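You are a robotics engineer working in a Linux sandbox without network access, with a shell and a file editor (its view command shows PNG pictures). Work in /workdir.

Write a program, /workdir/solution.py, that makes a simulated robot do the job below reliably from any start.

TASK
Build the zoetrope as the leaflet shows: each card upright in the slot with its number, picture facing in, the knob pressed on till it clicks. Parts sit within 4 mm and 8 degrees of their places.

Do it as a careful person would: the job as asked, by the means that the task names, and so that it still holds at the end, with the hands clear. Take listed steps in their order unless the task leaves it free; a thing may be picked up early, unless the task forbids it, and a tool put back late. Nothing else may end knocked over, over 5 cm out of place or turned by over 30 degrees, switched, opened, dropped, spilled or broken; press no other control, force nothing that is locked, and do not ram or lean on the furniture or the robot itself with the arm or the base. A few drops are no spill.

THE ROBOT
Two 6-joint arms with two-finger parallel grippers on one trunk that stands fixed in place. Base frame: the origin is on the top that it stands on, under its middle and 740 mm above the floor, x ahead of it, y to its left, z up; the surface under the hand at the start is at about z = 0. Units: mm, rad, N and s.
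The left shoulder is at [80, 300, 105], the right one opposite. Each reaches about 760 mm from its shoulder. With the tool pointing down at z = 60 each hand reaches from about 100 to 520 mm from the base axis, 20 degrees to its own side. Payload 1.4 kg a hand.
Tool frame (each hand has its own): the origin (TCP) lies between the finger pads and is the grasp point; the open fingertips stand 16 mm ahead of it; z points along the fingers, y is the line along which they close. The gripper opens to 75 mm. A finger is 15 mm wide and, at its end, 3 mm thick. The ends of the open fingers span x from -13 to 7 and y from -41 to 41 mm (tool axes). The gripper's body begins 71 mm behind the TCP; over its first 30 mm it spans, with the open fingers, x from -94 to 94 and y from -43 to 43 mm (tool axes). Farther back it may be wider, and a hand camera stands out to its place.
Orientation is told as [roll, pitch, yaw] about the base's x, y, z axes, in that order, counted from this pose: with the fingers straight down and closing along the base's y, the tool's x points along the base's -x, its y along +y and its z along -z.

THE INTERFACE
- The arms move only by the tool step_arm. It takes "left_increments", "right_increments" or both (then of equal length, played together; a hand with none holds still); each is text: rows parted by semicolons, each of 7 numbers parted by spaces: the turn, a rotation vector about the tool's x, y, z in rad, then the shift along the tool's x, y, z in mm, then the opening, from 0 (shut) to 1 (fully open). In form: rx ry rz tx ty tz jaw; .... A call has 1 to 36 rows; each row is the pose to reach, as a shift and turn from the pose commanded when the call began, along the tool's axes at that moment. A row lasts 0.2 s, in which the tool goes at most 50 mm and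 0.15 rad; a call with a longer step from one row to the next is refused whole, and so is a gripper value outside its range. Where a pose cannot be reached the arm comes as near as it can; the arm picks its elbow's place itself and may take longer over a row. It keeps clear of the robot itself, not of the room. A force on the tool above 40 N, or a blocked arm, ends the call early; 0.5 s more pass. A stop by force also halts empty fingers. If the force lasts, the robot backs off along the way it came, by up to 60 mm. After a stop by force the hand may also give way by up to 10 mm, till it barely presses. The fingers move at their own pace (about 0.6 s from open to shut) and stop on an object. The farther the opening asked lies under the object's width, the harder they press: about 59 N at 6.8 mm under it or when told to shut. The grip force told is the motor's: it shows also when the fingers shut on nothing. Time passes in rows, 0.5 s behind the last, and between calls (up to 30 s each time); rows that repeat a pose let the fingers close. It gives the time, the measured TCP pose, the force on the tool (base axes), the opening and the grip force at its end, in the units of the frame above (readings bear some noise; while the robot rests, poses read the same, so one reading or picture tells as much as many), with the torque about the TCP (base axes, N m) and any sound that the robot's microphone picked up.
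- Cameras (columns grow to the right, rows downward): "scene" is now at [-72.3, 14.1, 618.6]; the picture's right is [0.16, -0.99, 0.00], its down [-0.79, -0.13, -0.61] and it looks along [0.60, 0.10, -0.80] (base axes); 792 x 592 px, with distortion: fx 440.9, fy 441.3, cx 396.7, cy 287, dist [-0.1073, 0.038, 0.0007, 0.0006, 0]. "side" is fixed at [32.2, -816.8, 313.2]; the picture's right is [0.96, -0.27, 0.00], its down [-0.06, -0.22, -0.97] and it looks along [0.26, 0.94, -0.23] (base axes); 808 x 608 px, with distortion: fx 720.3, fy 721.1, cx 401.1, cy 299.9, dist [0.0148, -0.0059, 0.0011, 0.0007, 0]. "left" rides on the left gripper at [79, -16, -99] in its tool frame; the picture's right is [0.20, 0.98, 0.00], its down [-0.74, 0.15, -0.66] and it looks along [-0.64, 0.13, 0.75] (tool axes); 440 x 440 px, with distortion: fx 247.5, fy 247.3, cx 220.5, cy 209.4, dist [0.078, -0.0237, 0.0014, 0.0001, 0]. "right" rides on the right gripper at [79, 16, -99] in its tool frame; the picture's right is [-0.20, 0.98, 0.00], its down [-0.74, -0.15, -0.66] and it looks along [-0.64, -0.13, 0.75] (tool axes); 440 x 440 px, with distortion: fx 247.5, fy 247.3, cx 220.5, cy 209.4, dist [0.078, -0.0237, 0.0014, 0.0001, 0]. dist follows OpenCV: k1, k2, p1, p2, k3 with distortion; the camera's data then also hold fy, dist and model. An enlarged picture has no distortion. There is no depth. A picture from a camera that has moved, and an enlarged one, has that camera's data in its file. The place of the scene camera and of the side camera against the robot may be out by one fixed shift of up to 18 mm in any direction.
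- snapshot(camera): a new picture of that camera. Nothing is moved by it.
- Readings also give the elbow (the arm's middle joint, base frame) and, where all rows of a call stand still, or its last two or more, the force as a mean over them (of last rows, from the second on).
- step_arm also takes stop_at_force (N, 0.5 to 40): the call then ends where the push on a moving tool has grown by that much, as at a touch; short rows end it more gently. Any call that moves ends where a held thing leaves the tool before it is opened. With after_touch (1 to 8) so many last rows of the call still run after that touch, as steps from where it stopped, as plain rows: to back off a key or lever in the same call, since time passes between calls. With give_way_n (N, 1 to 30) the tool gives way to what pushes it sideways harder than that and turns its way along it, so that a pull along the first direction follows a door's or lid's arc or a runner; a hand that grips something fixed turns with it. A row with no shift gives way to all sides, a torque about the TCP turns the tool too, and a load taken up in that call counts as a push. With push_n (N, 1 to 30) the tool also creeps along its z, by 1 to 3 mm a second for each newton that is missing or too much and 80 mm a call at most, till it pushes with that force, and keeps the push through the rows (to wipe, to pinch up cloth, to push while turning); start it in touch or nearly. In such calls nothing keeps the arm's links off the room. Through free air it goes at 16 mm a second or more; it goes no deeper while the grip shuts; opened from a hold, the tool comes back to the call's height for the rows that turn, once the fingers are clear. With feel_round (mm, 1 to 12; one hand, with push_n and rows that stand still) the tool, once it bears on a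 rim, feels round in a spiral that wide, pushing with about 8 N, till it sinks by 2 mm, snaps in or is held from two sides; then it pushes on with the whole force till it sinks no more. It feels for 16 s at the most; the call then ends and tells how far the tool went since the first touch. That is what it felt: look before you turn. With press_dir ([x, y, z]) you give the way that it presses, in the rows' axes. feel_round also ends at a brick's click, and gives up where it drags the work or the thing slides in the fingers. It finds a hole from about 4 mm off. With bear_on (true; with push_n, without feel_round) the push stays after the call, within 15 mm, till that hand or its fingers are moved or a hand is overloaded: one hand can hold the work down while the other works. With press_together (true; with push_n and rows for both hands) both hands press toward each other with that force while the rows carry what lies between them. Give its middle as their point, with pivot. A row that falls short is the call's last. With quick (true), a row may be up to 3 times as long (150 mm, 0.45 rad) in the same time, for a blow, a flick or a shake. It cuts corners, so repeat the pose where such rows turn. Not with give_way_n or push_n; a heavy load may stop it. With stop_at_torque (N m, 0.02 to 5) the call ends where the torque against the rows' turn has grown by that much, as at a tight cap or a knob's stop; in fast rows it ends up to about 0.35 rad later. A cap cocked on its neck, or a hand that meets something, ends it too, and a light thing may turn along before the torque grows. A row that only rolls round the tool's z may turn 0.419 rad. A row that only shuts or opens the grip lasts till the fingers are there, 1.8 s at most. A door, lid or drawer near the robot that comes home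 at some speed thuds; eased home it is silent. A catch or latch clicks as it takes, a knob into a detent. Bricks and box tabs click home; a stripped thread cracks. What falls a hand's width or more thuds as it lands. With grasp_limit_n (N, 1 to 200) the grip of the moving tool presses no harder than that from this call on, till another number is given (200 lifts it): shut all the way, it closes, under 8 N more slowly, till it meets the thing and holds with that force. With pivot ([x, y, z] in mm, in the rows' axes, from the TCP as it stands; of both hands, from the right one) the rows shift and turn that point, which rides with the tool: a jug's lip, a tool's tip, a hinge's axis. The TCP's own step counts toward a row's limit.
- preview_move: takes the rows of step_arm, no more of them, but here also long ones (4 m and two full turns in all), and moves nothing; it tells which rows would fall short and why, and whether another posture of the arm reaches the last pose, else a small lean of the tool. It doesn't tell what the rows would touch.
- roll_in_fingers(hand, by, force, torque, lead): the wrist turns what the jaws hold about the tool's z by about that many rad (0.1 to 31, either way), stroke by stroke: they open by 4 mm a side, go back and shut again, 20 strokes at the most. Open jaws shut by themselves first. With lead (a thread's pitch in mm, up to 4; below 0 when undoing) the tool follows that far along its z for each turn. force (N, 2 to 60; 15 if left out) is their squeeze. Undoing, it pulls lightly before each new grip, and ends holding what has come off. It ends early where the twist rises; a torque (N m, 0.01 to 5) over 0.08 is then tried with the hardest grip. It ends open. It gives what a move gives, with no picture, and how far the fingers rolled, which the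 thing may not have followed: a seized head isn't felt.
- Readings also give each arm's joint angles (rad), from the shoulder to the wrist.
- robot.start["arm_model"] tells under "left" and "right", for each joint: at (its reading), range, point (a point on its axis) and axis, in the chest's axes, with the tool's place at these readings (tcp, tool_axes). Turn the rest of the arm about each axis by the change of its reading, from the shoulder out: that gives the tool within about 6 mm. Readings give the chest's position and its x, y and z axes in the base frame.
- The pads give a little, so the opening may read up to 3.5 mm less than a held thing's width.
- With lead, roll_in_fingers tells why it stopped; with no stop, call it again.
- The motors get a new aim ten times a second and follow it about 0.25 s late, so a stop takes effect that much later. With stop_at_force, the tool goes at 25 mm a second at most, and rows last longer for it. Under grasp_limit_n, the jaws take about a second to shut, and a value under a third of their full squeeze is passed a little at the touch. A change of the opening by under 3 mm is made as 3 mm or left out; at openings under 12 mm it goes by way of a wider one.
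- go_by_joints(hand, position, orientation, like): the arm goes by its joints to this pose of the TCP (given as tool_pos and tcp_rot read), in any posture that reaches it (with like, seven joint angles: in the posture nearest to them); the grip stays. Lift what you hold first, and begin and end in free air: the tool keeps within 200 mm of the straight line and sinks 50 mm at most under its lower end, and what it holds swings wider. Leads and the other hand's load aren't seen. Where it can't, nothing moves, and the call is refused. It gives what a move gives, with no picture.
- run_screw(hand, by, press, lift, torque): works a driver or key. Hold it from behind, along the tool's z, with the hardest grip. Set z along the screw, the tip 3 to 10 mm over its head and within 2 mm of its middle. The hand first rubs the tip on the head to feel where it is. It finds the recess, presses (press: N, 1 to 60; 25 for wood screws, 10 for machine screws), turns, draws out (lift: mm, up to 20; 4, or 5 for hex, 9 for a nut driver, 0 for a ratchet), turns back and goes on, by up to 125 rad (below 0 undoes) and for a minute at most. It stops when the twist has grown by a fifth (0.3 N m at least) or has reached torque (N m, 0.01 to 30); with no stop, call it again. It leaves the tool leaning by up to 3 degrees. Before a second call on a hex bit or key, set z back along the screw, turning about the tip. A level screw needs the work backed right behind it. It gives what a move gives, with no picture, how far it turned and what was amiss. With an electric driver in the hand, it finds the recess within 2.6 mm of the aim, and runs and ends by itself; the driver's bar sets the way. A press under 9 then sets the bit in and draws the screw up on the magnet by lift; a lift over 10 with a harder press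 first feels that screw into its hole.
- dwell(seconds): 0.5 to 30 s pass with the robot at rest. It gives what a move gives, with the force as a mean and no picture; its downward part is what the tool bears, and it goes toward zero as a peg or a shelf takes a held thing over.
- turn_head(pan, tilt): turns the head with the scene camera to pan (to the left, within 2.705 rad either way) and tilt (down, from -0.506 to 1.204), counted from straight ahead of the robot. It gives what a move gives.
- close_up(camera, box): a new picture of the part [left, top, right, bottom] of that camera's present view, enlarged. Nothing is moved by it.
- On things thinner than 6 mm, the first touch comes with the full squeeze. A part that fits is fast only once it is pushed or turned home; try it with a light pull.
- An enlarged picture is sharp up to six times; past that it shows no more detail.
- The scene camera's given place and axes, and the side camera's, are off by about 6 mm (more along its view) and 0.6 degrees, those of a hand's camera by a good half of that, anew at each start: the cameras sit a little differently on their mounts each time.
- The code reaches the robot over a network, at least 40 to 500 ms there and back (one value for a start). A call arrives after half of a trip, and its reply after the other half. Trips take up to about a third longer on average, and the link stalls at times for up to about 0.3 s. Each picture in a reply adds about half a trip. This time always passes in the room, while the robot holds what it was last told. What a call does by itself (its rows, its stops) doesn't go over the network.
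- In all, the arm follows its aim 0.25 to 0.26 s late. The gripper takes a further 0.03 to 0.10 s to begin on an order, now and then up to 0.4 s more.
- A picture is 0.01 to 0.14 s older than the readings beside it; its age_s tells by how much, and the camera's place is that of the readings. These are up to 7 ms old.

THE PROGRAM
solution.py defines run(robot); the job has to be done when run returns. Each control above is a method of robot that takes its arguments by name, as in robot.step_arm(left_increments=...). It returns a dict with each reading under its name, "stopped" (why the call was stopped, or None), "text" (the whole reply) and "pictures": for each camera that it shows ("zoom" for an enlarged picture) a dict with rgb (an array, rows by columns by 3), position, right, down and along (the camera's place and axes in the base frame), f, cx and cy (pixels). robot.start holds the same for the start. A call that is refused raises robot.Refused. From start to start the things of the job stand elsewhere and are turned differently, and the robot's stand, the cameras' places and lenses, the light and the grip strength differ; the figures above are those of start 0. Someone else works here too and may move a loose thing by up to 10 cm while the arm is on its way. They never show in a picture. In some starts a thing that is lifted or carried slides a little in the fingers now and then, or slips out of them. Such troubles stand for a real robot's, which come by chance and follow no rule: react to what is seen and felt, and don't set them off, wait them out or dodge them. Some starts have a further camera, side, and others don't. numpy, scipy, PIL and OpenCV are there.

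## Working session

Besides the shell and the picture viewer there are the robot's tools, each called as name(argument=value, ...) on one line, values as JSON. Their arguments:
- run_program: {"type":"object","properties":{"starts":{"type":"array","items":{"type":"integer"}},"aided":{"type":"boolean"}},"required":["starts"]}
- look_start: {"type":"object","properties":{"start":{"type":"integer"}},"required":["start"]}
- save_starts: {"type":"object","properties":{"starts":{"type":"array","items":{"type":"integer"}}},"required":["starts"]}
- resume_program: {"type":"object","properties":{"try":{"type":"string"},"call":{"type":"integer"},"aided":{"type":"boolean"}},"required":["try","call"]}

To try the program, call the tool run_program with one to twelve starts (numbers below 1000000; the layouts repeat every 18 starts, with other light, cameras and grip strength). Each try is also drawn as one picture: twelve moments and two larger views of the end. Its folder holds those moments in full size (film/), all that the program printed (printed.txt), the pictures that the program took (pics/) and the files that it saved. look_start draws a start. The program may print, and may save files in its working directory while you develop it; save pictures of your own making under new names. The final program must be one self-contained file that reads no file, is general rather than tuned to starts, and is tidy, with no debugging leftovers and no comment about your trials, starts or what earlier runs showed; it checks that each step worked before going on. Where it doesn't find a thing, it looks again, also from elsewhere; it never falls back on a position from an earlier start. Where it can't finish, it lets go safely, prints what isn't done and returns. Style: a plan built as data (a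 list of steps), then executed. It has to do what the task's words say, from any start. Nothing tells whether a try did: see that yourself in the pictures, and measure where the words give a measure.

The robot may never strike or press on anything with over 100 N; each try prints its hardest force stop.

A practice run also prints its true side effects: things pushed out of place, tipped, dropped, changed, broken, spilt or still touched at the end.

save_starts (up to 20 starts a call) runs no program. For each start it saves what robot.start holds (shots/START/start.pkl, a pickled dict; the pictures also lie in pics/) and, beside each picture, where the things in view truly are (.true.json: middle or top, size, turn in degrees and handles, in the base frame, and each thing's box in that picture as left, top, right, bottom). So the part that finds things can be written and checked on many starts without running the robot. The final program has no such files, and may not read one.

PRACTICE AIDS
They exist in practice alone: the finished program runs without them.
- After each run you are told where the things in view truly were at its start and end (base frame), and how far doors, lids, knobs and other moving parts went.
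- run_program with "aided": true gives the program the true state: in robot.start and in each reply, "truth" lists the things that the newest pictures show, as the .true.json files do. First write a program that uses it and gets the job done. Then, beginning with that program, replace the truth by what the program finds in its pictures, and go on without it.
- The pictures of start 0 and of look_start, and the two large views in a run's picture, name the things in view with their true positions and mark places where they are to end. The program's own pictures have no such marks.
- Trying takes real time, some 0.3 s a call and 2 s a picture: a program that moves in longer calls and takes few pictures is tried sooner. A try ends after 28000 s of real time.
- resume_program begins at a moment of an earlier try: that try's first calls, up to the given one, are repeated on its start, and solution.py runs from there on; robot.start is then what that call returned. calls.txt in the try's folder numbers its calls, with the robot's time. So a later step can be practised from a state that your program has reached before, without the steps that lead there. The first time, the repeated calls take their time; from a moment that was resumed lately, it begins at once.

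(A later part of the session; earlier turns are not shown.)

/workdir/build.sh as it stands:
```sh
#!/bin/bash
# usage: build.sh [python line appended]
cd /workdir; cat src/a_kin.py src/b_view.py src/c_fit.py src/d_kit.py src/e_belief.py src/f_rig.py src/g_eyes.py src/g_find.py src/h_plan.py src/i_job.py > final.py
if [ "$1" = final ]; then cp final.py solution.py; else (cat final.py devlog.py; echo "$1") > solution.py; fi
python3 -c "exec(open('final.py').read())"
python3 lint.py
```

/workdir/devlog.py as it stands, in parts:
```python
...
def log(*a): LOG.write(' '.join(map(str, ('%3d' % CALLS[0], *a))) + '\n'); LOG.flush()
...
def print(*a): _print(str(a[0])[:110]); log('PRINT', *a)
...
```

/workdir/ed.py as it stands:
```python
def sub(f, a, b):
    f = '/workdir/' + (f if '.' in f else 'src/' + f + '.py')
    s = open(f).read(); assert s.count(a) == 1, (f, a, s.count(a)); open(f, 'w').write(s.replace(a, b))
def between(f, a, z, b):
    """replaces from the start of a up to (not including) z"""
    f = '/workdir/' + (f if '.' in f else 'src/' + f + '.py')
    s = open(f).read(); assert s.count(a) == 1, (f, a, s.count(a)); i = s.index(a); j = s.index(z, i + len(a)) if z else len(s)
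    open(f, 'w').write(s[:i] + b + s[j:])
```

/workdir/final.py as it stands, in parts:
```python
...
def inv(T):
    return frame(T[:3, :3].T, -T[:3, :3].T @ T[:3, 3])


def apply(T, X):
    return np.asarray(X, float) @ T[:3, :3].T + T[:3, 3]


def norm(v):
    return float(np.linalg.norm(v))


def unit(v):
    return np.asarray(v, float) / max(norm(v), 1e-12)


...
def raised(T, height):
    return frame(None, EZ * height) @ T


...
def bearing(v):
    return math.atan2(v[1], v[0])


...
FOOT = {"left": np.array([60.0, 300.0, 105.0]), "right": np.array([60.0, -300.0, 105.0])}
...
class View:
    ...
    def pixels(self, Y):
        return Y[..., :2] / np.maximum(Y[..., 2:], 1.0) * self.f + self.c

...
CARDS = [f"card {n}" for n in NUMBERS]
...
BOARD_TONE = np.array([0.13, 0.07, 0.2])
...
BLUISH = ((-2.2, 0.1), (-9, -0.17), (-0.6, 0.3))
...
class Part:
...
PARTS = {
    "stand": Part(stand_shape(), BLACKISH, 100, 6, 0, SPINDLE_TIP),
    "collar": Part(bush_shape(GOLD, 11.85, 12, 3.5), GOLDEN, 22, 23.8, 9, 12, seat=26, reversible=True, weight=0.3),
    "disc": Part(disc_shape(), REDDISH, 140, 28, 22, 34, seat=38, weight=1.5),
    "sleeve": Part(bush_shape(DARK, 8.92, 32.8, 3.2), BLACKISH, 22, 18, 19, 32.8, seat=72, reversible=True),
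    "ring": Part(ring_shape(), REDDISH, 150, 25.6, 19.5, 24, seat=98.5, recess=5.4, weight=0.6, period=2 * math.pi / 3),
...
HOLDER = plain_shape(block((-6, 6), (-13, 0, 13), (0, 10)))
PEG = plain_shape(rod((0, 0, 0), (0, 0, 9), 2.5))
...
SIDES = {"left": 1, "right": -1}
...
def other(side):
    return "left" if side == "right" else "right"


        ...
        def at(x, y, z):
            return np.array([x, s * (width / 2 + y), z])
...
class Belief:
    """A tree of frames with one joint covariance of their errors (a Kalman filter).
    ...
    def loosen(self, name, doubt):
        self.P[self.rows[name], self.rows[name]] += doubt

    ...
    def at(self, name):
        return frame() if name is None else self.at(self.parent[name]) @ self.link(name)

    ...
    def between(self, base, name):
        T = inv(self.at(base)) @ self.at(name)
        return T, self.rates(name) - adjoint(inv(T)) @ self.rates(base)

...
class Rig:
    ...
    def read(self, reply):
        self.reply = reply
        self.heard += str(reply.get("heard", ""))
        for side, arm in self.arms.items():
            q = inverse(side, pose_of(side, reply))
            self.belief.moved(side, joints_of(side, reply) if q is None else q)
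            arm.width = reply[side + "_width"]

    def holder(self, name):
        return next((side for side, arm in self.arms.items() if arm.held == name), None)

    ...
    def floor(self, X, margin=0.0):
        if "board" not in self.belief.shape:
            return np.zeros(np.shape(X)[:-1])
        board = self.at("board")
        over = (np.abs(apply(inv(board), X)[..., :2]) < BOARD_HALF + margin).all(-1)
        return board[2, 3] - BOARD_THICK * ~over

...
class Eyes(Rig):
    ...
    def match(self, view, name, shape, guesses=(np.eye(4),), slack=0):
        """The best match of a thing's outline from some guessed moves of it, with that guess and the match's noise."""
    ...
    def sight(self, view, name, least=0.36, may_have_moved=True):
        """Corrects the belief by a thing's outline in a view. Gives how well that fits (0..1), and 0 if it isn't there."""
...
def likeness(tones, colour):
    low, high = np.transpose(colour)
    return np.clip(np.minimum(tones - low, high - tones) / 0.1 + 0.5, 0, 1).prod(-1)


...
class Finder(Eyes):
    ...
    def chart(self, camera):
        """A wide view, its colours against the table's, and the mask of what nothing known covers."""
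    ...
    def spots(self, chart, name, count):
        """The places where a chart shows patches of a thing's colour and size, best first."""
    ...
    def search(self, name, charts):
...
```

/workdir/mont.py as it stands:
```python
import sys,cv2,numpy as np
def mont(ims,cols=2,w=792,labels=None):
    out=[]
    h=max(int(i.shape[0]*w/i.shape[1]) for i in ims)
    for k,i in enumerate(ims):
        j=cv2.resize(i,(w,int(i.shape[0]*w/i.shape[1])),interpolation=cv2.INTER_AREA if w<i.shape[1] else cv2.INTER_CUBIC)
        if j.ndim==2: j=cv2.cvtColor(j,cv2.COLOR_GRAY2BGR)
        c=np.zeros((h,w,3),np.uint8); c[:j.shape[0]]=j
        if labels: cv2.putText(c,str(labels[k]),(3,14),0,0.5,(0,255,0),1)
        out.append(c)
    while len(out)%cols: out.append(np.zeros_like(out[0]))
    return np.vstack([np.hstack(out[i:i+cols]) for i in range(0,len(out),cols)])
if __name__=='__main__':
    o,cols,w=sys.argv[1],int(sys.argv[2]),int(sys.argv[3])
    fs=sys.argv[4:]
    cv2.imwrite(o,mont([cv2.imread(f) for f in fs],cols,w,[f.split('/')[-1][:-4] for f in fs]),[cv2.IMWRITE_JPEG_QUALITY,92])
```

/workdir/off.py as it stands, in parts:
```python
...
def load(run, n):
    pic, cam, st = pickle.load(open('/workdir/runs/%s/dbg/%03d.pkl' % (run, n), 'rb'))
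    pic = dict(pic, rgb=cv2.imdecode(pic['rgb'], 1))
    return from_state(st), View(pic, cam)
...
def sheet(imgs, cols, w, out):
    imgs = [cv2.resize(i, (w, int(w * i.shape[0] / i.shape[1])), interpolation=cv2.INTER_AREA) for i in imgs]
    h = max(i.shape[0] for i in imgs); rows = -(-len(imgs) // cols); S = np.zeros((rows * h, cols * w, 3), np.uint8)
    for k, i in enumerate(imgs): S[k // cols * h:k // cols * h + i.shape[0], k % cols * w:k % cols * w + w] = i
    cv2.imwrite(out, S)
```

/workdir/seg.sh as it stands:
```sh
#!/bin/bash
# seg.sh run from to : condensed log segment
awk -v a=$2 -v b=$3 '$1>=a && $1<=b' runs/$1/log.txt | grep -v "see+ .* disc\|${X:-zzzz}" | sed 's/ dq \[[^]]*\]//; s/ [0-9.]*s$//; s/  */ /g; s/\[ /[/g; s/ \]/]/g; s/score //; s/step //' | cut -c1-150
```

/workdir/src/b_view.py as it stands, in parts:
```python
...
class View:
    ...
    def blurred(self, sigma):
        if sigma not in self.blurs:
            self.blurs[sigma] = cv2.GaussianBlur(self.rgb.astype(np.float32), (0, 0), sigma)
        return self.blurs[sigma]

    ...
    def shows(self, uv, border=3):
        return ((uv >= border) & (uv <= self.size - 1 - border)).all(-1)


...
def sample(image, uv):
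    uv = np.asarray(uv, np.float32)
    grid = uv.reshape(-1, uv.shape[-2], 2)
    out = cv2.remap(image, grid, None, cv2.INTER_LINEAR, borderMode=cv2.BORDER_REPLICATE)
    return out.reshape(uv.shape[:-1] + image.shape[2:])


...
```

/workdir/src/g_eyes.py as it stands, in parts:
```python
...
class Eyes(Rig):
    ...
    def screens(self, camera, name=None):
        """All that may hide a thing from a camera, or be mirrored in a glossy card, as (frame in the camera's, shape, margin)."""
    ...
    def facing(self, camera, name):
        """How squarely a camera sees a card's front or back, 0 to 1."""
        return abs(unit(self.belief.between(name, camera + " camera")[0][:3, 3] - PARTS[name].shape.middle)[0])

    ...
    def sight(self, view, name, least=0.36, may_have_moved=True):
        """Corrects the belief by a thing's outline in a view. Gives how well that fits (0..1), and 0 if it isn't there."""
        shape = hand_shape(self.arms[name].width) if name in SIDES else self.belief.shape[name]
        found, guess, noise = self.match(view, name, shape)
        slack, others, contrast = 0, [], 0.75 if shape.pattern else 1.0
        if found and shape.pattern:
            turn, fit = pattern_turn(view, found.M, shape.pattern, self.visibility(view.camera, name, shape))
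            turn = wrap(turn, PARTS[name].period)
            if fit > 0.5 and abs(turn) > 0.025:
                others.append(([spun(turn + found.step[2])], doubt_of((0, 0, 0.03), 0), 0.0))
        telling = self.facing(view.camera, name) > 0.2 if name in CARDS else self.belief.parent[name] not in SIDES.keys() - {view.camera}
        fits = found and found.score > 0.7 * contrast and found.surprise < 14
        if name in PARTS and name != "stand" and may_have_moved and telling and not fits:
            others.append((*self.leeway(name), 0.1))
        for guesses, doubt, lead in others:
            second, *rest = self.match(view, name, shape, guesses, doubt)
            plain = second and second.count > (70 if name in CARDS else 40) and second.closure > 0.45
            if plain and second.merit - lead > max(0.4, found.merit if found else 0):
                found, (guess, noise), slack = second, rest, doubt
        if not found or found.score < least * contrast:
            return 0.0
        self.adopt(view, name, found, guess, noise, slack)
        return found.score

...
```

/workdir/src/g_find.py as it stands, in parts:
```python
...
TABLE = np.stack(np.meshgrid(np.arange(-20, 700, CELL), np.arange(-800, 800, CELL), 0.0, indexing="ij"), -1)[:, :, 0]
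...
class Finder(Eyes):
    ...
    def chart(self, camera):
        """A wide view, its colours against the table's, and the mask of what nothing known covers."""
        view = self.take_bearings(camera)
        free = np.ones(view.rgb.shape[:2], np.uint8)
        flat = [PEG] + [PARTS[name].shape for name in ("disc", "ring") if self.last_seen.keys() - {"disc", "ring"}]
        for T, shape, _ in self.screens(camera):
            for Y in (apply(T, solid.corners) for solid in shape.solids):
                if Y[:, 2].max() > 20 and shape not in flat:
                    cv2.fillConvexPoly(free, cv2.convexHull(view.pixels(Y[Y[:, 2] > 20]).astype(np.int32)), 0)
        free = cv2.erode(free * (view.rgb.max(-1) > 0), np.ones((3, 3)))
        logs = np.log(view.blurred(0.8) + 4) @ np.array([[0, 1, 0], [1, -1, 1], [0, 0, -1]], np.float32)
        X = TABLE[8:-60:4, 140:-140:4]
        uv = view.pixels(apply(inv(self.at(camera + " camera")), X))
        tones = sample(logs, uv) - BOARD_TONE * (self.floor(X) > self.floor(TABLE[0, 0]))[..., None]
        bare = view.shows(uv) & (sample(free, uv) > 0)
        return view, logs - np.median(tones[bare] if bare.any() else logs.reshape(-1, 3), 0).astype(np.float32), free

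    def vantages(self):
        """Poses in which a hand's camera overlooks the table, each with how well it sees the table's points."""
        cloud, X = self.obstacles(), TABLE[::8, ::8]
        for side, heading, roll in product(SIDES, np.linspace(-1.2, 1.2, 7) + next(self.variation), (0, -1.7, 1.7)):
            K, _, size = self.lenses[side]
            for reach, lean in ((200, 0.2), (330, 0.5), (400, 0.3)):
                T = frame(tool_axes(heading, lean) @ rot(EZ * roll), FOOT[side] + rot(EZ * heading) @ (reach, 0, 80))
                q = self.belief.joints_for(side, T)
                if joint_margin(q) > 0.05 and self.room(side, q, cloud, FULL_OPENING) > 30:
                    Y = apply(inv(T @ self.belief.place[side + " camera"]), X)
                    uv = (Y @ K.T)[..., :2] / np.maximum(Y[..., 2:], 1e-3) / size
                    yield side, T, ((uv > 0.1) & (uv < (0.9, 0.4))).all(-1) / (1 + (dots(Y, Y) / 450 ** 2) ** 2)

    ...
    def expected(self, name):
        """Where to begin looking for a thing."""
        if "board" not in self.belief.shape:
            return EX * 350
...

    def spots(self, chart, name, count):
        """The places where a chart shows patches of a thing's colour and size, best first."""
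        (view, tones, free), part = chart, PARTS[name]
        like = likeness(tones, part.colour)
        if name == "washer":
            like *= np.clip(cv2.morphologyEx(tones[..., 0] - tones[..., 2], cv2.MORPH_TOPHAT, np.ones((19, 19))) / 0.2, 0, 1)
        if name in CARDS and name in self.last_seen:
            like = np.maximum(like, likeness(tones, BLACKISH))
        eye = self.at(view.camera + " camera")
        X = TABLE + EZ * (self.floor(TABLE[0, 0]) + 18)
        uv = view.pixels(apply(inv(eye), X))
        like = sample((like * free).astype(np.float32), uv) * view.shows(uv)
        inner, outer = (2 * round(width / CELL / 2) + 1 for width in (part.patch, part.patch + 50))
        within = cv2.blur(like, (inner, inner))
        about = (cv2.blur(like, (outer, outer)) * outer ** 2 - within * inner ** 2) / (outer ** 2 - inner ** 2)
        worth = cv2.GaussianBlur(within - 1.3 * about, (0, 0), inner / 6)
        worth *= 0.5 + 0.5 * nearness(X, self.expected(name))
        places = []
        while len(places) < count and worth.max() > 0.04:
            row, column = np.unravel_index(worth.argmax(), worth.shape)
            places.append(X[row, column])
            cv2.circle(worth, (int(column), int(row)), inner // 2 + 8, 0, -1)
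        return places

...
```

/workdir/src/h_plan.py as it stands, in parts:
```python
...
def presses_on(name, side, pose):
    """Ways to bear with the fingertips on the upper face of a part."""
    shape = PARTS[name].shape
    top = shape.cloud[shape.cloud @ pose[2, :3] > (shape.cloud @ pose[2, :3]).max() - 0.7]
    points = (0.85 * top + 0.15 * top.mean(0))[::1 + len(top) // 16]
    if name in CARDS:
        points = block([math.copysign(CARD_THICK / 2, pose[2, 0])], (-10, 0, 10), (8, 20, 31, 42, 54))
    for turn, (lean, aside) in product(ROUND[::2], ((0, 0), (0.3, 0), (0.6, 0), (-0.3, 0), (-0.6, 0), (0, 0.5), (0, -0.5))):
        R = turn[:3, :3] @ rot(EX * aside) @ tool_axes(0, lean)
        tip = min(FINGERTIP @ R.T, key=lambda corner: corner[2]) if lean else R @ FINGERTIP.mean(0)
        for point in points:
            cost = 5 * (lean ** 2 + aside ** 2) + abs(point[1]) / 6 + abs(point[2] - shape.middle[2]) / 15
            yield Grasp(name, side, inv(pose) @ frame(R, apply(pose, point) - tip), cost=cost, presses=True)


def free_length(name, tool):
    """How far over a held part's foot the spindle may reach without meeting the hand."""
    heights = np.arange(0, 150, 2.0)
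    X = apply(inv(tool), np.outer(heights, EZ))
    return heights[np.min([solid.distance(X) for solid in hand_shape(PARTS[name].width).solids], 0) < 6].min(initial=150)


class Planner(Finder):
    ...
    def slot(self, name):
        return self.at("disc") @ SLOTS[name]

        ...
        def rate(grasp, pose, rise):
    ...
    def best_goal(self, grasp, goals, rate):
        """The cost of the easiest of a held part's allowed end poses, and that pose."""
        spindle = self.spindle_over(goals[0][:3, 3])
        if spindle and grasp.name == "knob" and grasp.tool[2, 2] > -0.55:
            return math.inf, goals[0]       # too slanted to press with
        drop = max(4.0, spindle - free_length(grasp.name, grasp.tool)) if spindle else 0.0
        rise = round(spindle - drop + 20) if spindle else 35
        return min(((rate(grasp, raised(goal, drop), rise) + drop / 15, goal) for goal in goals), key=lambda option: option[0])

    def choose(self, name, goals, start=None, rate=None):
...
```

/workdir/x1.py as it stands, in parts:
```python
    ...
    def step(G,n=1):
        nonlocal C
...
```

View /workdir/v/m.png

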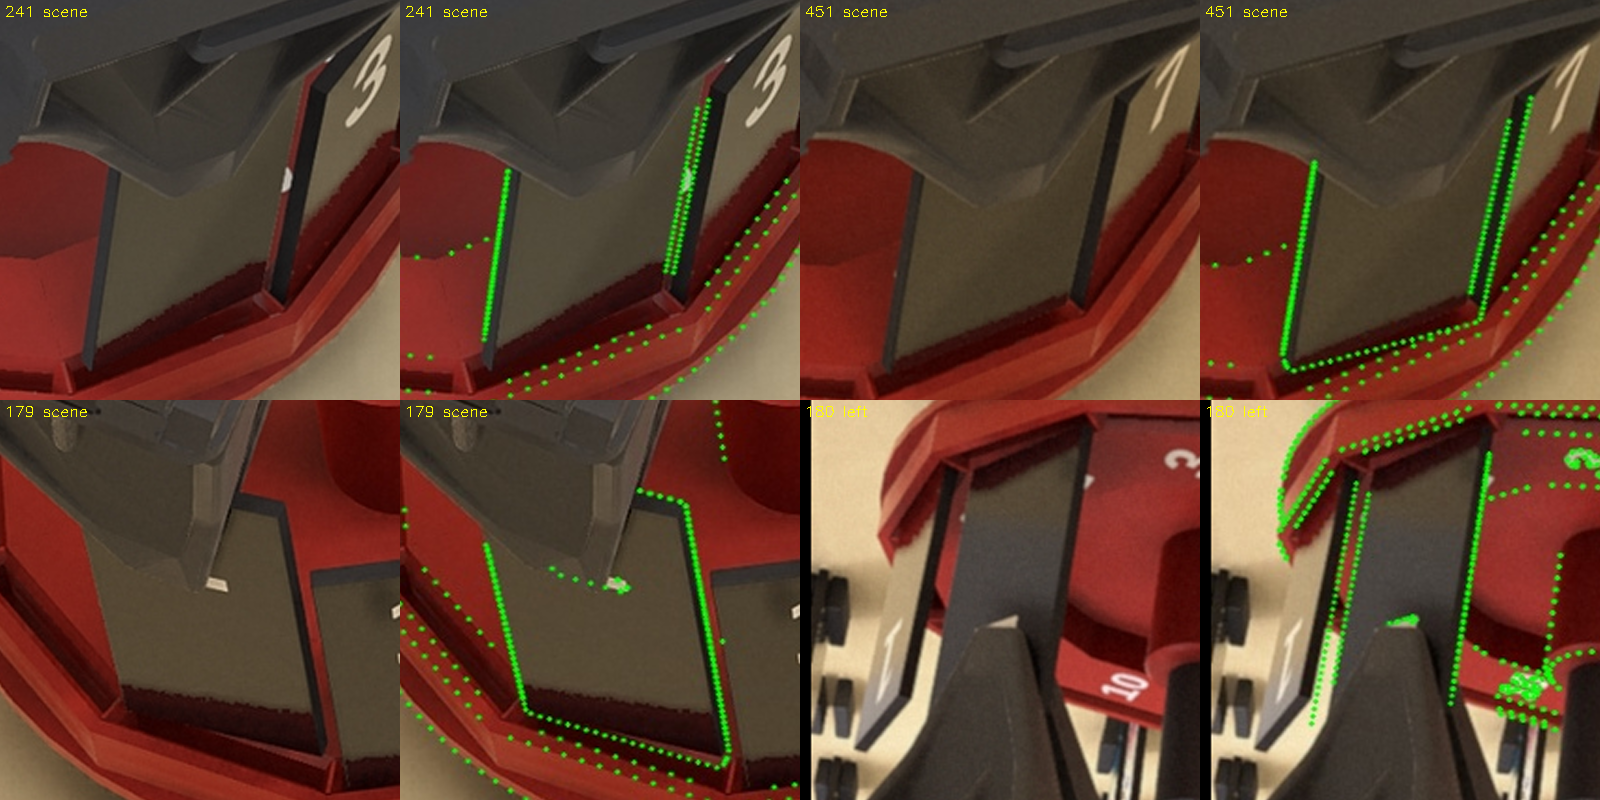

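```bash
cd /workdir && cat > t82.py <<'E'
import re,sys
from off import *
rows=[]
for d in sorted(sum((glob.glob('runs/%s_*'%r) for r in sys.argv[1:]),[])):
    L=open(d+'/log.txt').read().split('\n'); per={}
    for l in L:
        m=re.match(r'\s*(\d+)\s+rel (card \d+)',l)
        if m: per.setdefault(m[2],[]).append(int(m[1]))
    for name,ns in per.items():
        b,v=load(d[5:],ns[0]); side=b.holder(name)
        if not side: continue
        f=lambda c: -unit(b.belief.between(name,c+' camera')[0][:3,3]-PARTS[name].shape.middle)[0]
        be=math.degrees(bearing(b.slot(name)[:3,0]))
        F=max([float(m[1]) for l in L if l.strip() and l.split()[0].isdigit() and ns[0]<=int(l.split()[0])<=ns[-1] for m in [re.search(r'F \[.*, (.*)\] w',l)] if m]+[0])
        rows.append((d[5:],name,side,be,f('scene'),f(other(side)),len(ns),F))
pickle.dump(rows,open('v/ins.pkl','wb'))
print(len(rows),'turns',sum(open(d+'/log.txt').read().count('TURN') for r in sys.argv[1:] for d in glob.glob('runs/%s_*'%r)))
for side in SIDES:
  for lo in range(-180,180,20):
    R=[r for r in rows if r[2]==side and lo<=r[3]<lo+20]
    if R: print(side,lo,len(R),'scene %.2f watcher %.2f'%(np.mean([r[4] for r in R]),np.mean([r[5] for r in R])),'gauges',' '.join(str(r[6]) for r in sorted(R,key=lambda r:r[6])),'F>9:',sum(r[7]>9 for r in R))
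for lo in np.arange(-1,1,.2):
    R=[r for r in rows if lo<=r[5]<lo+.2]
    if R: print('watcher %.1f'%lo,len(R),'mean gauges %.1f max %d'%(np.mean([r[6] for r in R]),max(r[6] for r in R)),'F>9:',sum(r[7]>9 for r in R))
E
python3 t82.py 020 023 026
```

```text
190 turns 65
left -120 1 scene 0.02 watcher -0.85 gauges 2 F>9: 0
left -100 1 scene 0.06 watcher -0.79 gauges 4 F>9: 0
left -20 1 scene 0.68 watcher 0.87 gauges 3 F>9: 0
left 0 4 scene 0.71 watcher 0.77 gauges 2 2 2 4 F>9: 0
left 20 5 scene 0.66 watcher 0.90 gauges 2 2 2 2 3 F>9: 0
left 40 6 scene 0.54 watcher 0.94 gauges 2 2 2 3 3 5 F>9: 0
left 60 4 scene 0.49 watcher 0.91 gauges 2 2 3 3 F>9: 0
left 80 9 scene 0.19 watcher 0.83 gauges 2 2 2 2 3 3 4 4 14 F>9: 1
left 100 8 scene -0.11 watcher 0.68 gauges 2 2 3 3 3 3 4 4 F>9: 0
left 120 4 scene -0.16 watcher 0.57 gauges 2 2 2 3 F>9: 0
left 140 2 scene -0.34 watcher 0.43 gauges 2 3 F>9: 0
right -180 6 scene -0.54 watcher -0.36 gauges 2 2 3 3 4 4 F>9: 1
right -160 5 scene -0.48 watcher 0.07 gauges 3 4 5 26 37 F>9: 2
right -140 9 scene -0.27 watcher 0.43 gauges 2 3 3 3 3 3 4 4 10 F>9: 2
right -120 19 scene -0.10 watcher 0.81 gauges 2 2 2 2 2 2 2 2 2 2 2 3 3 3 3 3 3 3 4 F>9: 0
right -100 9 scene 0.08 watcher 0.86 gauges 2 2 2 2 2 2 3 3 4 F>9: 0
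right -80 18 scene 0.24 watcher 0.86 gauges 2 2 2 2 3 3 3 3 3 3 3 3 4 4 5 5 5 6 F>9: 0
right -60 22 scene 0.46 watcher 0.92 gauges 2 2 2 2 3 3 3 3 3 3 3 3 3 3 3 3 3 3 4 4 4 6 F>9: 0
right -40 6 scene 0.61 watcher 0.93 gauges 2 3 3 3 4 5 F>9: 0
right -20 18 scene 0.66 watcher 0.89 gauges 2 3 3 3 3 3 3 3 3 3 3 4 4 4 5 5 6 11 F>9: 1
right 0 2 scene 0.65 watcher 0.73 gauges 3 5 F>9: 0
right 40 4 scene 0.32 watcher -0.04 gauges 2 3 3 4 F>9: 0
right 60 3 scene 0.09 watcher -0.60 gauges 2 2 3 F>9: 0
right 80 2 scene -0.03 watcher -0.77 gauges 2 3 F>9: 0
right 100 7 scene -0.23 watcher -0.87 gauges 2 2 2 2 3 3 5 F>9: 0
right 120 5 scene -0.43 watcher -0.79 gauges 2 3 3 3 11 F>9: 1
right 140 5 scene -0.52 watcher -0.67 gauges 2 3 4 4 10 F>9: 1
right 160 5 scene -0.55 watcher -0.42 gauges 2 3 3 4 4 F>9: 0
watcher -1.0 13 mean gauges 2.8 max 5 F>9: 0
watcher -0.8 10 mean gauges 4.1 max 11 F>9: 2
watcher -0.6 7 mean gauges 3.1 max 4 F>9: 1
watcher -0.4 3 mean gauges 3.0 max 4 F>9: 0
watcher -0.2 7 mean gauges 7.6 max 26 F>9: 2
watcher -0.0 3 mean gauges 14.3 max 37 F>9: 1
watcher 0.2 5 mean gauges 3.4 max 5 F>9: 0
watcher 0.4 12 mean gauges 2.8 max 4 F>9: 1
watcher 0.6 23 mean gauges 2.8 max 5 F>9: 0
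watcher 0.8 107 mean gauges 3.2 max 14 F>9: 2
```

```bash
cd /workdir && python3 - <<'E'
from ed import *
sub('src/h_plan.py','''        return min(((rate(grasp, raised(goal, drop), rise) + drop / 15, goal) for goal in goals), key=lambda option: option[0])
''','''        costs = [rate(grasp, raised(goal, drop), rise) + drop / 15 + 6 * turned_away(grasp, goal) for goal in goals]
        return min(costs), goals[np.argmin(costs)]
''')
sub('src/h_plan.py','''def free_length(name, tool):''','''def turned_away(grasp, goal):
    """How far (0..1) a card at a goal hides its picture from the other hand, whose camera guides it."""
    shown = goal[:3, 0] @ unit(goal[:3, 3] - FOOT[other(grasp.side)])
    return np.clip(0.1 - 3 * shown, 0, 1) if grasp.name in CARDS else 0.0


def free_length(name, tool):''')
E
python3 - <<'E'
import numpy as np
for b in range(-180,60,15):
    x=np.array([np.cos(np.radians(b)),np.sin(np.radians(b))]); p=np.array([360,30])+68*x-np.array([60,300]); print(b,round(x@p/np.linalg.norm(p),2),end='; ')
E
echo; ./seg.sh 026_start55 494 512 | grep -v trial | cut -c1-130; ./seg.sh 026_start64 530 536 | cut -c1-130; ./seg.sh 026_start65 62 69 | cut -c1-130; python3 mont.py v/m.png 3 530 runs/026_start55/dbg/501.jpg runs/026_start64/dbg/535.jpg runs/026_start65/dbg/069.jpg
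```

```text
-180 -0.65; -165 -0.41; -150 -0.15; -135 0.12; -120 0.36; -105 0.57; -90 0.75; -75 0.88; -60 0.96; -45 1.0; -30 0.98; -15 0.92; 0 0.81; 15 0.65; 30 0.45; 45 0.22; 
494 drive left by [46.3 -370.2 -94.] short [0.4 1.9 2.] F [-1.5, 2.7, 0.0] w 17.8
495 see left card 7 0.88/0.90 n 130 sur 1.6 [0.4 -3.2 -1.5] [-0.4 -0.2 -0.6]
495 see left board 0.93/0.93 n 68 sur 3.4 [-1.8 2.9 2.1] [0.3 0.3 0.3]
496 drive left by [0.4 0.9 -38.1] short [1.2 -2.3 2.8] F [-1.9, 4.1, -1.8] w 17.8
497 see left card 7 0.90/0.89 n 134 sur 2.6 [1. -1.4 1.] [-0.6 -0.1 -0.3]
497 see left board 0.91/0.91 n 78 sur 2.1 [-0.6 0.7 0.9] [-0.2 -0.3 0.]
498 drive left by [2. -2.5 4.1] short [-0.1 -1.2 1.3] F [1.0, -3.3, -1.3] w 17.8
499 see left card 7 0.89/0.87 n 132 sur 2.4 [0. -0.8 0.4] [-0.2 0. -0.1]
499 see left board 0.90/0.90 n 62 sur 1.5 [-0.5 0.3 0.5] [-0.1 -0.1 0.]
500 drive left by [-0.1 -1.8 1.5] short [0.9 0.2 0.7] F [-1.9, 2.4, -1.8] w 17.8
501 see left card 7 nothing
501 see left board 0.90/0.90 n 56 sur 7.7 [-0.9 0.5 1.1] [0.2 0. -0.4]
501 PRINT stand card 7 in its slot: the card 7 is not where it was
504 see scene disc 0.40/0.26 n 37 sur 1.4 [-0.3 -0.3 0.4] [0.1 0.1 0.1]
504 see left disc nothing
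504 see right disc nothing
504 see scene card 5 nothing
504 see+ scene card 5 nothing
504 see scene card 6 nothing
504 see+ scene card 6 nothing
504 skew card 5 0.00 [0. 0. 0.] r[0. 0. 0.]
504 skew card 6 0.00 [0. 0. 0.] r[0. 0. 0.]
505 see left stand nothing
505 see left board 0.83/0.80 n 124 sur 5.2 [-0.6 0.1 0.6] [0.1 0.1 -0.3]
505 see left card 8 0.56/0.56 n 151 sur 1.4 [-1. 1.1 0.8] [0. -0.1 -0.1]
505 see+ left card 8 0.57/0.57 n 150 sur 3.5 [-6.8 9.1 2.4] [-1. -1.3 1.2]
505 see left card 12 0.85/0.86 n 187 sur 4.4 [-0.1 1. -0.5] [-0.1 -0.3 -0.3]
511 see scene stand nothing
511 see scene board 0.82/0.58 n 293 sur 1.7 [0.7 -0.1 -0.5] [-0.1 0.1 0.]
530 see scene disc 0.64/0.64 n 480 sur 1.7 [-0.3 0. -0.2] [0. -0.1 -0.]
530 see left disc 0.58/0.56 n 289 sur 0.4 [-0.2 -0.7 -0.1] [-0.1 0.1 -0.]
530 see right disc 0.61/0.62 n 250 sur 0.5 [0.2 0.4 -0.2] [-0. 0.1 -0.]
530 see scene card 1 0.90/0.89 n 161 sur 0.7 [1.5 0.3 -2.] [0. 0.5 -0.1]
530 see left card 1 0.83/0.78 n 163 sur 2.9 [-0.3 0.1 0.7] [0.3 -0.1 0.7]
530 see right card 1 0.77/0.65 n 118 sur 0.9 [-0.1 -0.3 0.2] [-0.2 -0.1 -0.3]
530 see right card 9 0.82/0.74 n 111 sur 0.7 [0.1 0.8 -0.1] [-0.6 0.4 0.5]
530 see left card 9 0.79/0.80 n 39 sur 4.2 [0.9 0. -0.8] [0.6 -0.4 -0.4]
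530 see right card 10 0.81/0.67 n 156 sur 0.5 [-0.7 -0.5 0.4] [-0. 0.3 0.7]
530 see scene card 10 0.86/0.79 n 149 sur 0.9 [-0.2 0.2 -0.2] [-0.1 0.3 -0.3]
530 see left card 10 0.66/0.53 n 109 sur 0.5 [0.1 0.3 0.1] [0.1 0. -0.1]
530 see scene card 11 0.87/0.88 n 146 sur 0.1 [-0.5 -0.1 0.5] [0.2 0.3 0.2]
530 see right card 11 0.62/0.53 n 133 sur 1.6 [-1.1 -1.9 0.9] [-0. -0.3 0.1]
530 skew card 1 0.13 [-0.1 -0.4 0.1] r[0.1 0.4 0.2]
530 skew card 9 0.11 [0.1 -0.2 0.2] r[0.2 0.1 0.2]
530 skew card 10 0.09 [0.2 0.3 0.] r[0.5 0.1 0.3]
530 skew card 11 0.09 [-0. -0.1 0.1] r[0.2 -0.1 0.2]
530 SAVED 18 real 1409 sim 725 cpu 63
530 PICK card 12 left cost 6.5 lean 20 at [350.8 94.8 10.5] q [-0.5 0.3 1.7 1. -0.3 -0.9] to [417.4 264.7 51.6] [-0. 0.3 1.6 1.1 -
531 drive right by [-52. -652.4 31.7] short [-0.1 0.5 -0.7] F [0.1, 2.3, -2.8] w 75.0
532 drive left by [-44.9 -188.4 -30.6] short [-0.4 1.1 -0.4] F [-4.3, 2.7, -2.2] w 18.3
533 see left card 12 0.84/0.75 n 109 sur 1.9 [0.6 -1.2 -3.] [-0.1 -0.1 -0.4]
533 see left board nothing
534 drive left by [-0.2 0.3 -43.2] short [-0.8 0.3 -1.6] F [0.2, 0.4, 2.0] w 18.3
535 see left card 12 nothing
535 see left board nothing
535 PRINT stand card 12 in its slot: the card 12 is not where it was
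536 drive left by [0.3 0.1 35.] short [-0.4 0.1 0.] F [-1.5, 0.7, -1.6] w 18.3
 62 see left stand 0.90/0.89 n 81 sur 0.1 [0.1 -0. -0.1] [0. -0. -0.]
 62 see left collar 0.59/0.31 n 63 sur 11.0 [1.5 3.4 1.3] [-0.4 -0.2 -0.1]
 62 rel collar [-0.4 -0.3 64.5] r[0.2 -0.1 0.] 0.30
 63 drive right by [0.4 0.6 -24.4] short [0.1 0.7 -0.6] F [0.1, 0.3, 1.7] w 22.9
 64 grip right 35.9 -> 35.9 0.1
 65 drive right by [0.2 -1.1 104.4] short [-0.1 -1. 1.8] F [-2.6, -2.8, -3.3] w 35.9
 66 see right stand 0.78/0.81 n 260 sur 0.3 [0.2 1. -0.3] [-0. -0.2 0.]
 66 see right collar 0.61/0.59 n 103 sur 1.0 [-0.9 -0.4 0.3] [0.6 -0.1 0.]
 66 see+ right collar 0.62/0.57 n 103 sur 0.6 [-0.9 -0.3 0.3] [0.8 -0.1 -0.]
 66 rel collar [-0.1 0.1 25.5] r[0.2 -0. -0.] 0.63
 66 SAVED 5 real 149 sim 86 cpu 8
 66 PICK disc left cost 4.9 lean 30 at [258.1 427.5 10.1] q [0.5 -0.3 2.4 0.6 0.2 0.6] to [358.3 27.4 47.8] [-0.7 0.2 1.8 0.6 -0.1
 67 drive right by [-202.7 -177.1 30.7] short [1.4 0.1 -1.3] F [2.2, 0.0, 1.7] w 74.9
 68 drive left by [136.1 245. -120.5] short [-0.3 0.3 -1.3] F [2.5, 0.9, 1.6] w 42.9
 69 see left disc 0.17/0.15 n 735 sur 1.4 [-7.2 3.8 3.2] [0.3 -0.6 -0.]
 69 see left board 0.79/0.62 n 32 sur 1.8 [-12.2 7.2 -0.5] [0.2 0. -0.3]
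 69 PRINT put the disc on the spindle: the disc is not where it was
```

View /workdir/v/m.png

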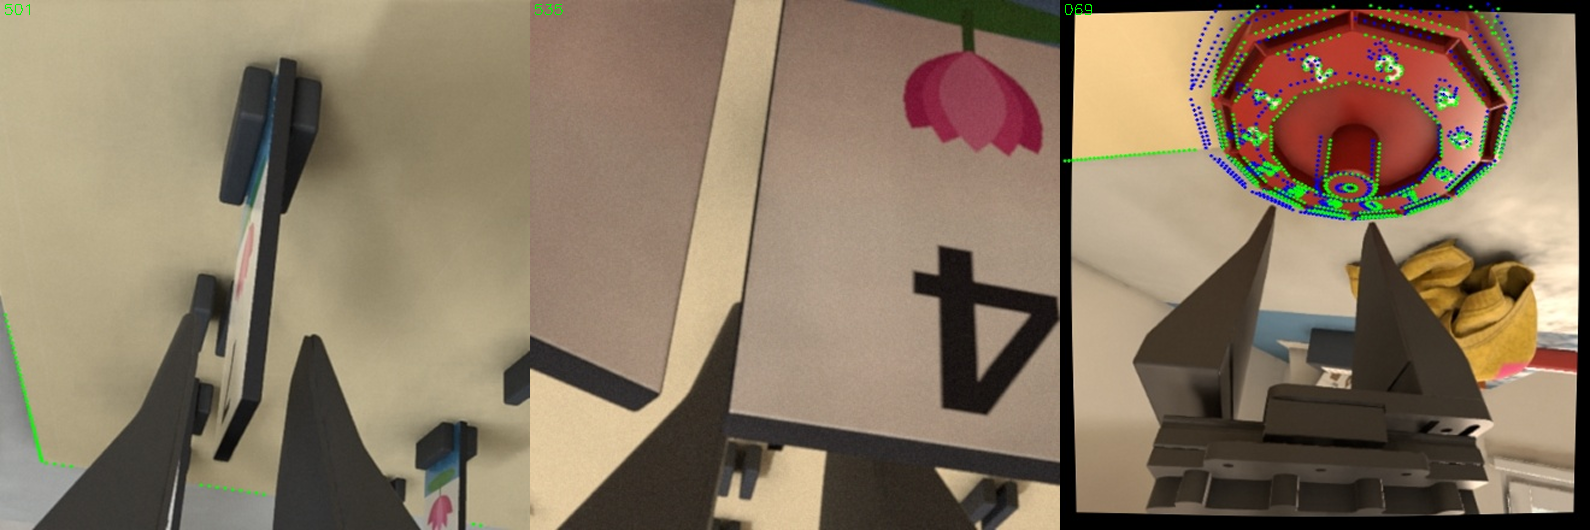

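```bash
cd /workdir && ./build.sh "" && cat > t83.py <<'E'
from off import *
import off
b,v=load('026_start55',501); name='card 7'
old=off.match_outline
def mo(*a,**k):
    m=old(*a,**k); print('  ',m and (round(m.score,2),m.count,round(m.surprise,1),m.step[3:],np.degrees(m.step[:3]))); return m
off.match_outline=mo
print(b.sight(v,name))
b.belief.loosen('left',4*Belief.PLAY); print(b.sight(v,name))
off.match_outline=old
for n in (511,519,520,521,522):
    try: b,v=load('026_start55',n)
    except Exception: continue
    if v.rgb.shape[1]<700 or v.f[0]>500: continue
    b.take_bearings=lambda c:v
    ch=b.chart(v.camera); print(n,v.camera,b.spots(ch,name,8))
    uv=v.pixels(apply(inv(b.at('scene camera')),np.array([[260,-155,30.]])))[0].astype(int)
    im=v.rgb[...,::-1].copy(); im2=im.copy(); im2[ch[2]==0]//=3; like=likeness(ch[1],BLUISH); im3=cv2.cvtColor((like*255).astype(np.uint8),cv2.COLOR_GRAY2BGR)
    s=(slice(max(uv[1]-110,0),uv[1]+50),slice(uv[0]-110,uv[0]+130)); sheet([im[s],im2[s],im3[s]],3,500,'v/m.png')
E
python3 t83.py; ./seg.sh 026_start55 517 530 | cut -c1-100 | head -24
```

```text
2512 lines; longest 152
   (np.float32(0.89), 130, np.float64(47.4), array([-1.7, -0.9, -0.8]), array([-0.1, -0.1, -0.3]))
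0.0
   (np.float32(0.89), 130, np.float64(2.6), array([-1.8, -1.3, -0.9]), array([-0.2,  0.1, -0.4]))
0.8946072
511 scene [array([ 350. , -105. ,   18.5]), array([ 485. , -270. ,   18.5]), array([ 635. , -300. ,   18.5]), array([30. , 22.5, 18.5]), array([ 27.5, -22.5,  18.5]), array([520. , 332.5,  18.5]), array([647.5, 330. ,  18.5]), array([445. , 767.5,  18.5])]
521 scene [array([ 30. , -17.5,  18.5]), array([32.5, 27.5, 18.5]), array([-20. ,  35. ,  18.5]), array([  0. , -20. ,  18.5])]
518 drive left by [-126. 792.6 169.6] short [1.3 2.5 1.7] F [1.0, 0.0, -1.3] w 17.8
521 see scene stand 0.61/0.68 n 85 sur 1.0 [1.4 3.7 -1.7] [0.5 -0.1 -0.1]
521 see scene board 0.91/0.92 n 440 sur 5.6 [1.7 -1.2 -0.7] [-0.5 0.1 0.2]
522 see+ scene trial 0.58/0.24 n 130 sur 5.5 [11.4 -24.2 1.9] [-0. 1. -0.9]
522 see+ scene trial 0.46/0.32 n 130 sur 7.3 [2.2 2.9 -21.3] [1. 11.5 0.]
522 see+ scene trial 0.52/0.37 n 130 sur 2.9 [-1.4 7.3 1.8] [7.1 -10.4 -13.]
523 see+ scene trial 0.44/0.25 n 130 sur 15.5 [-40.1 14.4 -1.] [-0. -2.8 -0.1]
523 see+ scene trial 0.42/0.24 n 130 sur 13.8 [-1. -43.6 -5.4] [0.7 0.7 -0.1]
523 see+ scene trial 0.48/0.40 n 130 sur 7.1 [3.4 20.3 2.2] [15.8 1.1 -16.]
524 see+ scene trial 0.23/0.16 n 130 sur 7.4 [-13. 25.7 2.8] [-0.1 1.9 -2.2]
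524 see+ scene trial 0.40/0.13 n 114 sur 7.0 [7.6 -26.4 -5.8] [-1.9 -0.9 2.7]
524 see+ scene trial 0.68/0.45 n 86 sur 15.8 [-4.9 15.4 -22.5] [-21.9 28.1 -5.2]
525 see+ scene trial 0.58/0.26 n 130 sur 7.1 [-8.6 15. 0.2] [-1.4 -1. -3.5]
525 see+ scene trial 0.41/0.23 n 130 sur 5.3 [12.4 5.1 -4.5] [0. 5.1 -0.2]
525 see+ scene trial 0.61/0.40 n 130 sur 11.6 [4.5 -19.1 -24.] [9.1 -7.7 20.6]
526 drive left by [51.6 -644.7 -53.1] short [1.1 -0.2 2.6] F [1.0, -3.1, 2.7] w 74.9
527 see left stand 0.77/0.72 n 121 sur 0.2 [-1.8 1. -0.3] [-0.1 0. 0.1]
527 see left board 0.80/0.79 n 159 sur 1.0 [-0.4 0.1 -0.2] [0.2 0.2 -0.]
527 see left card 1 0.54/0.50 n 126 sur 1.5 [0.1 -0.2 -0.4] [-0.1 -0.1 -0.8]
527 see+ left card 1 0.54/0.52 n 126 sur 0.9 [-0.1 0.6 0.] [0.1 -1.4 -2.7]
527 see left card 3 0.83/0.66 n 54 sur 1.7 [-0.4 -0.2 -0.] [-0. -0.2 -0.1]
527 see left card 4 0.44/0.41 n 111 sur 0.8 [0. -0.1 -0.3] [-0.2 -0.2 -0.2]
527 see+ left card 4 0.54/0.49 n 114 sur 4.7 [-0.4 -1.3 2.4] [-3. -3.5 -5.1]
527 see left card 5 0.78/0.78 n 116 sur 2.5 [1. -0.7 -1.3] [1. 1.9 0.9]
```

View /workdir/v/m.png

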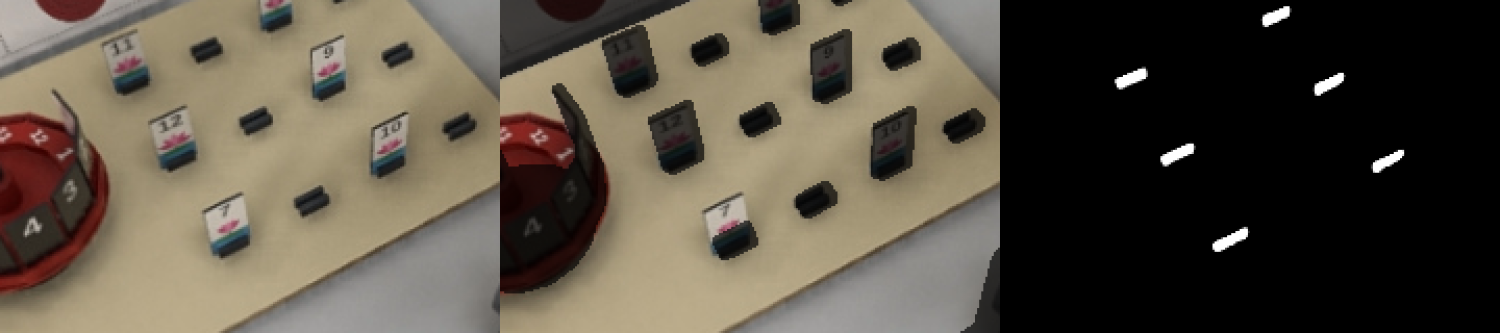

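```bash
cd /workdir && python3 - <<'E'
from ed import *
sub('src/g_eyes.py','''        telling = self.facing(view.camera, name) > 0.2 if name in CARDS else self.belief.parent[name] not in SIDES.keys() - {view.camera}
''','''        if name in CARDS:
            telling = not found or self.facing(view.camera, name) > 0.2
        else:
            telling = self.belief.parent[name] not in SIDES.keys() - {view.camera}
''')
between('src/g_find.py','''        free = np.ones(view.rgb.shape[:2], np.uint8)
''','''    def vantages(self):''','''        masks = np.ones((2, *view.rgb.shape[:2]), np.uint8)
        flat = [PEG] + [PARTS[name].shape for name in ("disc", "ring") if self.last_seen.keys() - {"disc", "ring"}]
        for T, shape, _ in self.screens(camera):
            for Y in (apply(T, solid.corners) for solid in shape.solids):
                if Y[:, 2].max() > 20 and shape not in flat:
                    cv2.fillConvexPoly(masks[int(shape is HOLDER)], cv2.convexHull(view.pixels(Y[Y[:, 2] > 20]).astype(np.int32)), 0)
        free, off_holders = (cv2.erode(mask * (view.rgb.max(-1) > 0), np.ones((3, 3))) for mask in masks)
        logs = np.log(view.blurred(0.8) + 4) @ np.array([[0, 1, 0], [1, -1, 1], [0, 0, -1]], np.float32)
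        X = TABLE[8:-60:4, 140:-140:4]
        uv = view.pixels(apply(inv(self.at(camera + " camera")), X))
        tones = sample(logs, uv) - BOARD_TONE * (self.floor(X) > self.floor(TABLE[0, 0]))[..., None]
        bare = view.shows(uv) & (sample(free, uv) > 0)
        tones = logs - np.median(tones[bare] if bare.any() else logs.reshape(-1, 3), 0).astype(np.float32)
        return view, tones, free * (off_holders | (likeness(tones, BLUISH) > 0.9))

''')
sub('src/g_find.py','''        places = []
        while len(places) < count''','''        last = np.append(self.expected(name)[:2], X[0, 0, 2])[None]
        places = list(last[view.shows(view.pixels(apply(inv(eye), last))) & (name in self.last_seen)])
        while len(places) < count''')
sub('src/g_find.py','''"""The places where a chart shows patches of a thing's colour and size, best first."""''','''"""The place where a thing was last seen, and those where a chart shows patches of its colour and size, best first."""''')
sub('src/h_plan.py','np.clip(0.1 - 3 * shown, 0, 1)','np.clip(1 - 3 * shown, 0, 1)')
E
./build.sh "" && python3 t83.py; ./seg.sh 026_start60 588 612 | grep -v "see" | cut -c1-150;  grep "rel ring\|in hand\|PICK\|snap" runs/026_start58/log.txt | tail -14 | cut -c1-120; grep -n "def shows" -A3 src/b_view.py;  grep -n "def pixels" -A3 src/b_view.py
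```

```text
2517 lines; longest 152
   (np.float32(0.89), 130, np.float64(47.4), array([-1.7, -0.9, -0.8]), array([-0.1, -0.1, -0.3]))
   (np.float32(0.9), 130, np.float64(0.7), array([-1.6, -3. , -1.4]), array([-0.6,  0. , -0.5]))
0.89839315
   (np.float32(0.9), 132, np.float64(0.6), array([ 0.2, -1.7, -0.6]), array([-0.3, -0. , -0.1]))
0.8950099
511 scene [array([ 259.1, -156.7,   18.5]), array([ 350. , -105. ,   18.5]), array([ 485. , -270. ,   18.5]), array([ 260. , -155. ,   18.5]), array([ 635. , -300. ,   18.5]), array([30. , 22.5, 18.5]), array([ 27.5, -22.5,  18.5]), array([520. , 332.5,  18.5])]
521 scene [array([ 259.1, -156.7,   18.5]), array([ 260. , -152.5,   18.5]), array([ 30. , -17.5,  18.5]), array([32.5, 27.5, 18.5]), array([-20. ,  35. ,  18.5]), array([  0. , -20. ,  18.5])]
590 rel washer [1.6 -1.2 160.9] r[0.3 -0.2 0.] 0.67
591 drive right by [-1.7 1.4 -17.7] short [-0.1 0.3 -0.] F [2.7, 0.5, 2.0] w 19.0
593 rel washer [0.9 -0.9 142.3] r[-0.1 -0.2 -0.] 0.31
594 drive right by [-0.9 0.8 0.9] short [-0.8 -0.1 -0.3] F [-3.5, -2.3, -3.1] w 19.0
595 rel washer [1. -0.4 143.6] r[-0. 0. 0.] 0.42
596 drive right by [-1. 0.4 -0.4] short [-0.1 0.7 0.5] F [3.4, 2.0, 2.1] w 19.0
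597 rel washer [0. -0.7 142.8] r[-0.1 0.1 0.] 0.44
598 drive right by [-0.1 0.8 -12.6] short [-0.2 0.2 0.7] F [-1.8, -0.4, -1.8] w 19.0
600 rel washer [-0.2 0. 129.4] r[0.1 -0.1 0.] 0.30
601 drive right by [0.2 0. -3.9] short [-0. 0.2 -0.7] F [2.3, 0.4, 8.2] w 19.0
602 grip right 32.0 -> 31.9 0.0
603 drive right by [0.2 -0.2 30.] short [-0.5 0.3 -0.6] F [-3.4, -1.2, -2.7] w 31.9
604 rel washer [-0.1 0. 122.7] r[0. -0.1 0.] 0.52
604 SAVED 22 real 1617 sim 772 cpu 68
604 PICK knob right cost 5.8 lean 45 at [113.5 -151.8 7.1] q [0.9 0.2 2.1 1.1 0.2 -0.4] to [362.2 -173.7 140.5] [0.4 -0.3 2.1 0.6 -0.1 -0.1]
605 drive left by [77.6 20.6 -2.5] short [-0.9 -1.7 0.3] F [-4.8, 1.7, -2.1] w 74.9
606 drive left by [-203.1 520.5 35.] short [-0.8 1.7 0.3] F [0.4, 4.2, 2.7] w 74.9
606 PRINT press the knob on till it clicks: the right arm has no clear way
607 drive right by [0.2 -0.2 35.] short [-0. -0.5 -0.3] F [-4.1, -2.3, -4.4] w 31.9
607 PICK knob left cost 9.0 lean 45 at [113.5 -151.8 7.1] q [-1.1 0.7 1.4 1.1 -0.5 1.6] to [362.2 -173.7 140.5] [-1. 0.6 1. 0.8 -0.1 -0.]
608 drive right by [-219.9 -460.8 24.7] short [-0.5 -0.1 1.] F [1.0, -3.1, 4.2] w 31.9
609 drive left by [4.2 -766.7 -165.1] short [-1.5 0. -0.5] F [-2.7, 4.4, 0.5] w 39.9
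611 drive left by [-3.7 0.4 -40.7] short [-0.9 -0.3 -0.] F [-3.5, 5.7, 0.5] w 39.9
562  in hand [-0.   0.3  0.7] r[0.2 0.1 0.3]
565  rel ring [ -0.3  -1.3 159.5] r[-0.2  0.4 -0. ] 0.42
568  rel ring [ -0.7  -0.3 138.9] r[-0.   0.1 -0. ] 0.35
571  rel ring [ -0.4  -0.3 124.5] r[-0.1  0.   0. ] 0.32
575  rel ring [-0.   0.2 98.7] r[ 0.1  0.3 -0. ] 0.38
575 PICK washer left  cost 5.8 lean 25 at [250.9 140.4  12.4] q [-0.7 -0.3  2.5  0.5  0.   0.2] to [357.6  28.5 133.1] [
582  in hand [-0.9  0.4  1.1] r[0.  0.3 0.1]
595 PICK knob right  cost 4.7 lean 35 at [156.4  84.2   0.8] q [1.3 0.2 2.1 0.2 0.2 0.2] to [357.6  28.6 141.1] [ 0.8  0
608 PICK knob right  cost 13.3 lean 105 at [138.9 143.    7. ] q [1.4 0.4 1.9 0.2 0.1 0.4] to [241.  -41.5  17.2] [ 0.9 
616  in hand [-0.2 -0.3 -0.6] r[-0.2  2.6  0.2]
623 PICK knob right  cost 7.8 lean 55 at [244.8 -41.8  17.3] q [ 1.2  0.5  1.6  1.1 -0.2  0.5] to [357.6  28.5 141.1] [ 
633  in hand [-0.1  0.7 -0.8] r[ 1.8  0.  -0. ]
653 TEXT heard: snap ['stopped', 'text', 'heard', 'pictures']
662  rel ring [ 0.1  0.1 98.2] r[-0.2 -0.   0. ] 0.14
34:    def shows(self, uv, border=3):
35-        return ((uv >= border) & (uv <= self.size - 1 - border)).all(-1)
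36-
37-
31:    def pixels(self, Y):
32-        return Y[..., :2] / np.maximum(Y[..., 2:], 1.0) * self.f + self.c
33-
34-    def shows(self, uv, border=3):
```

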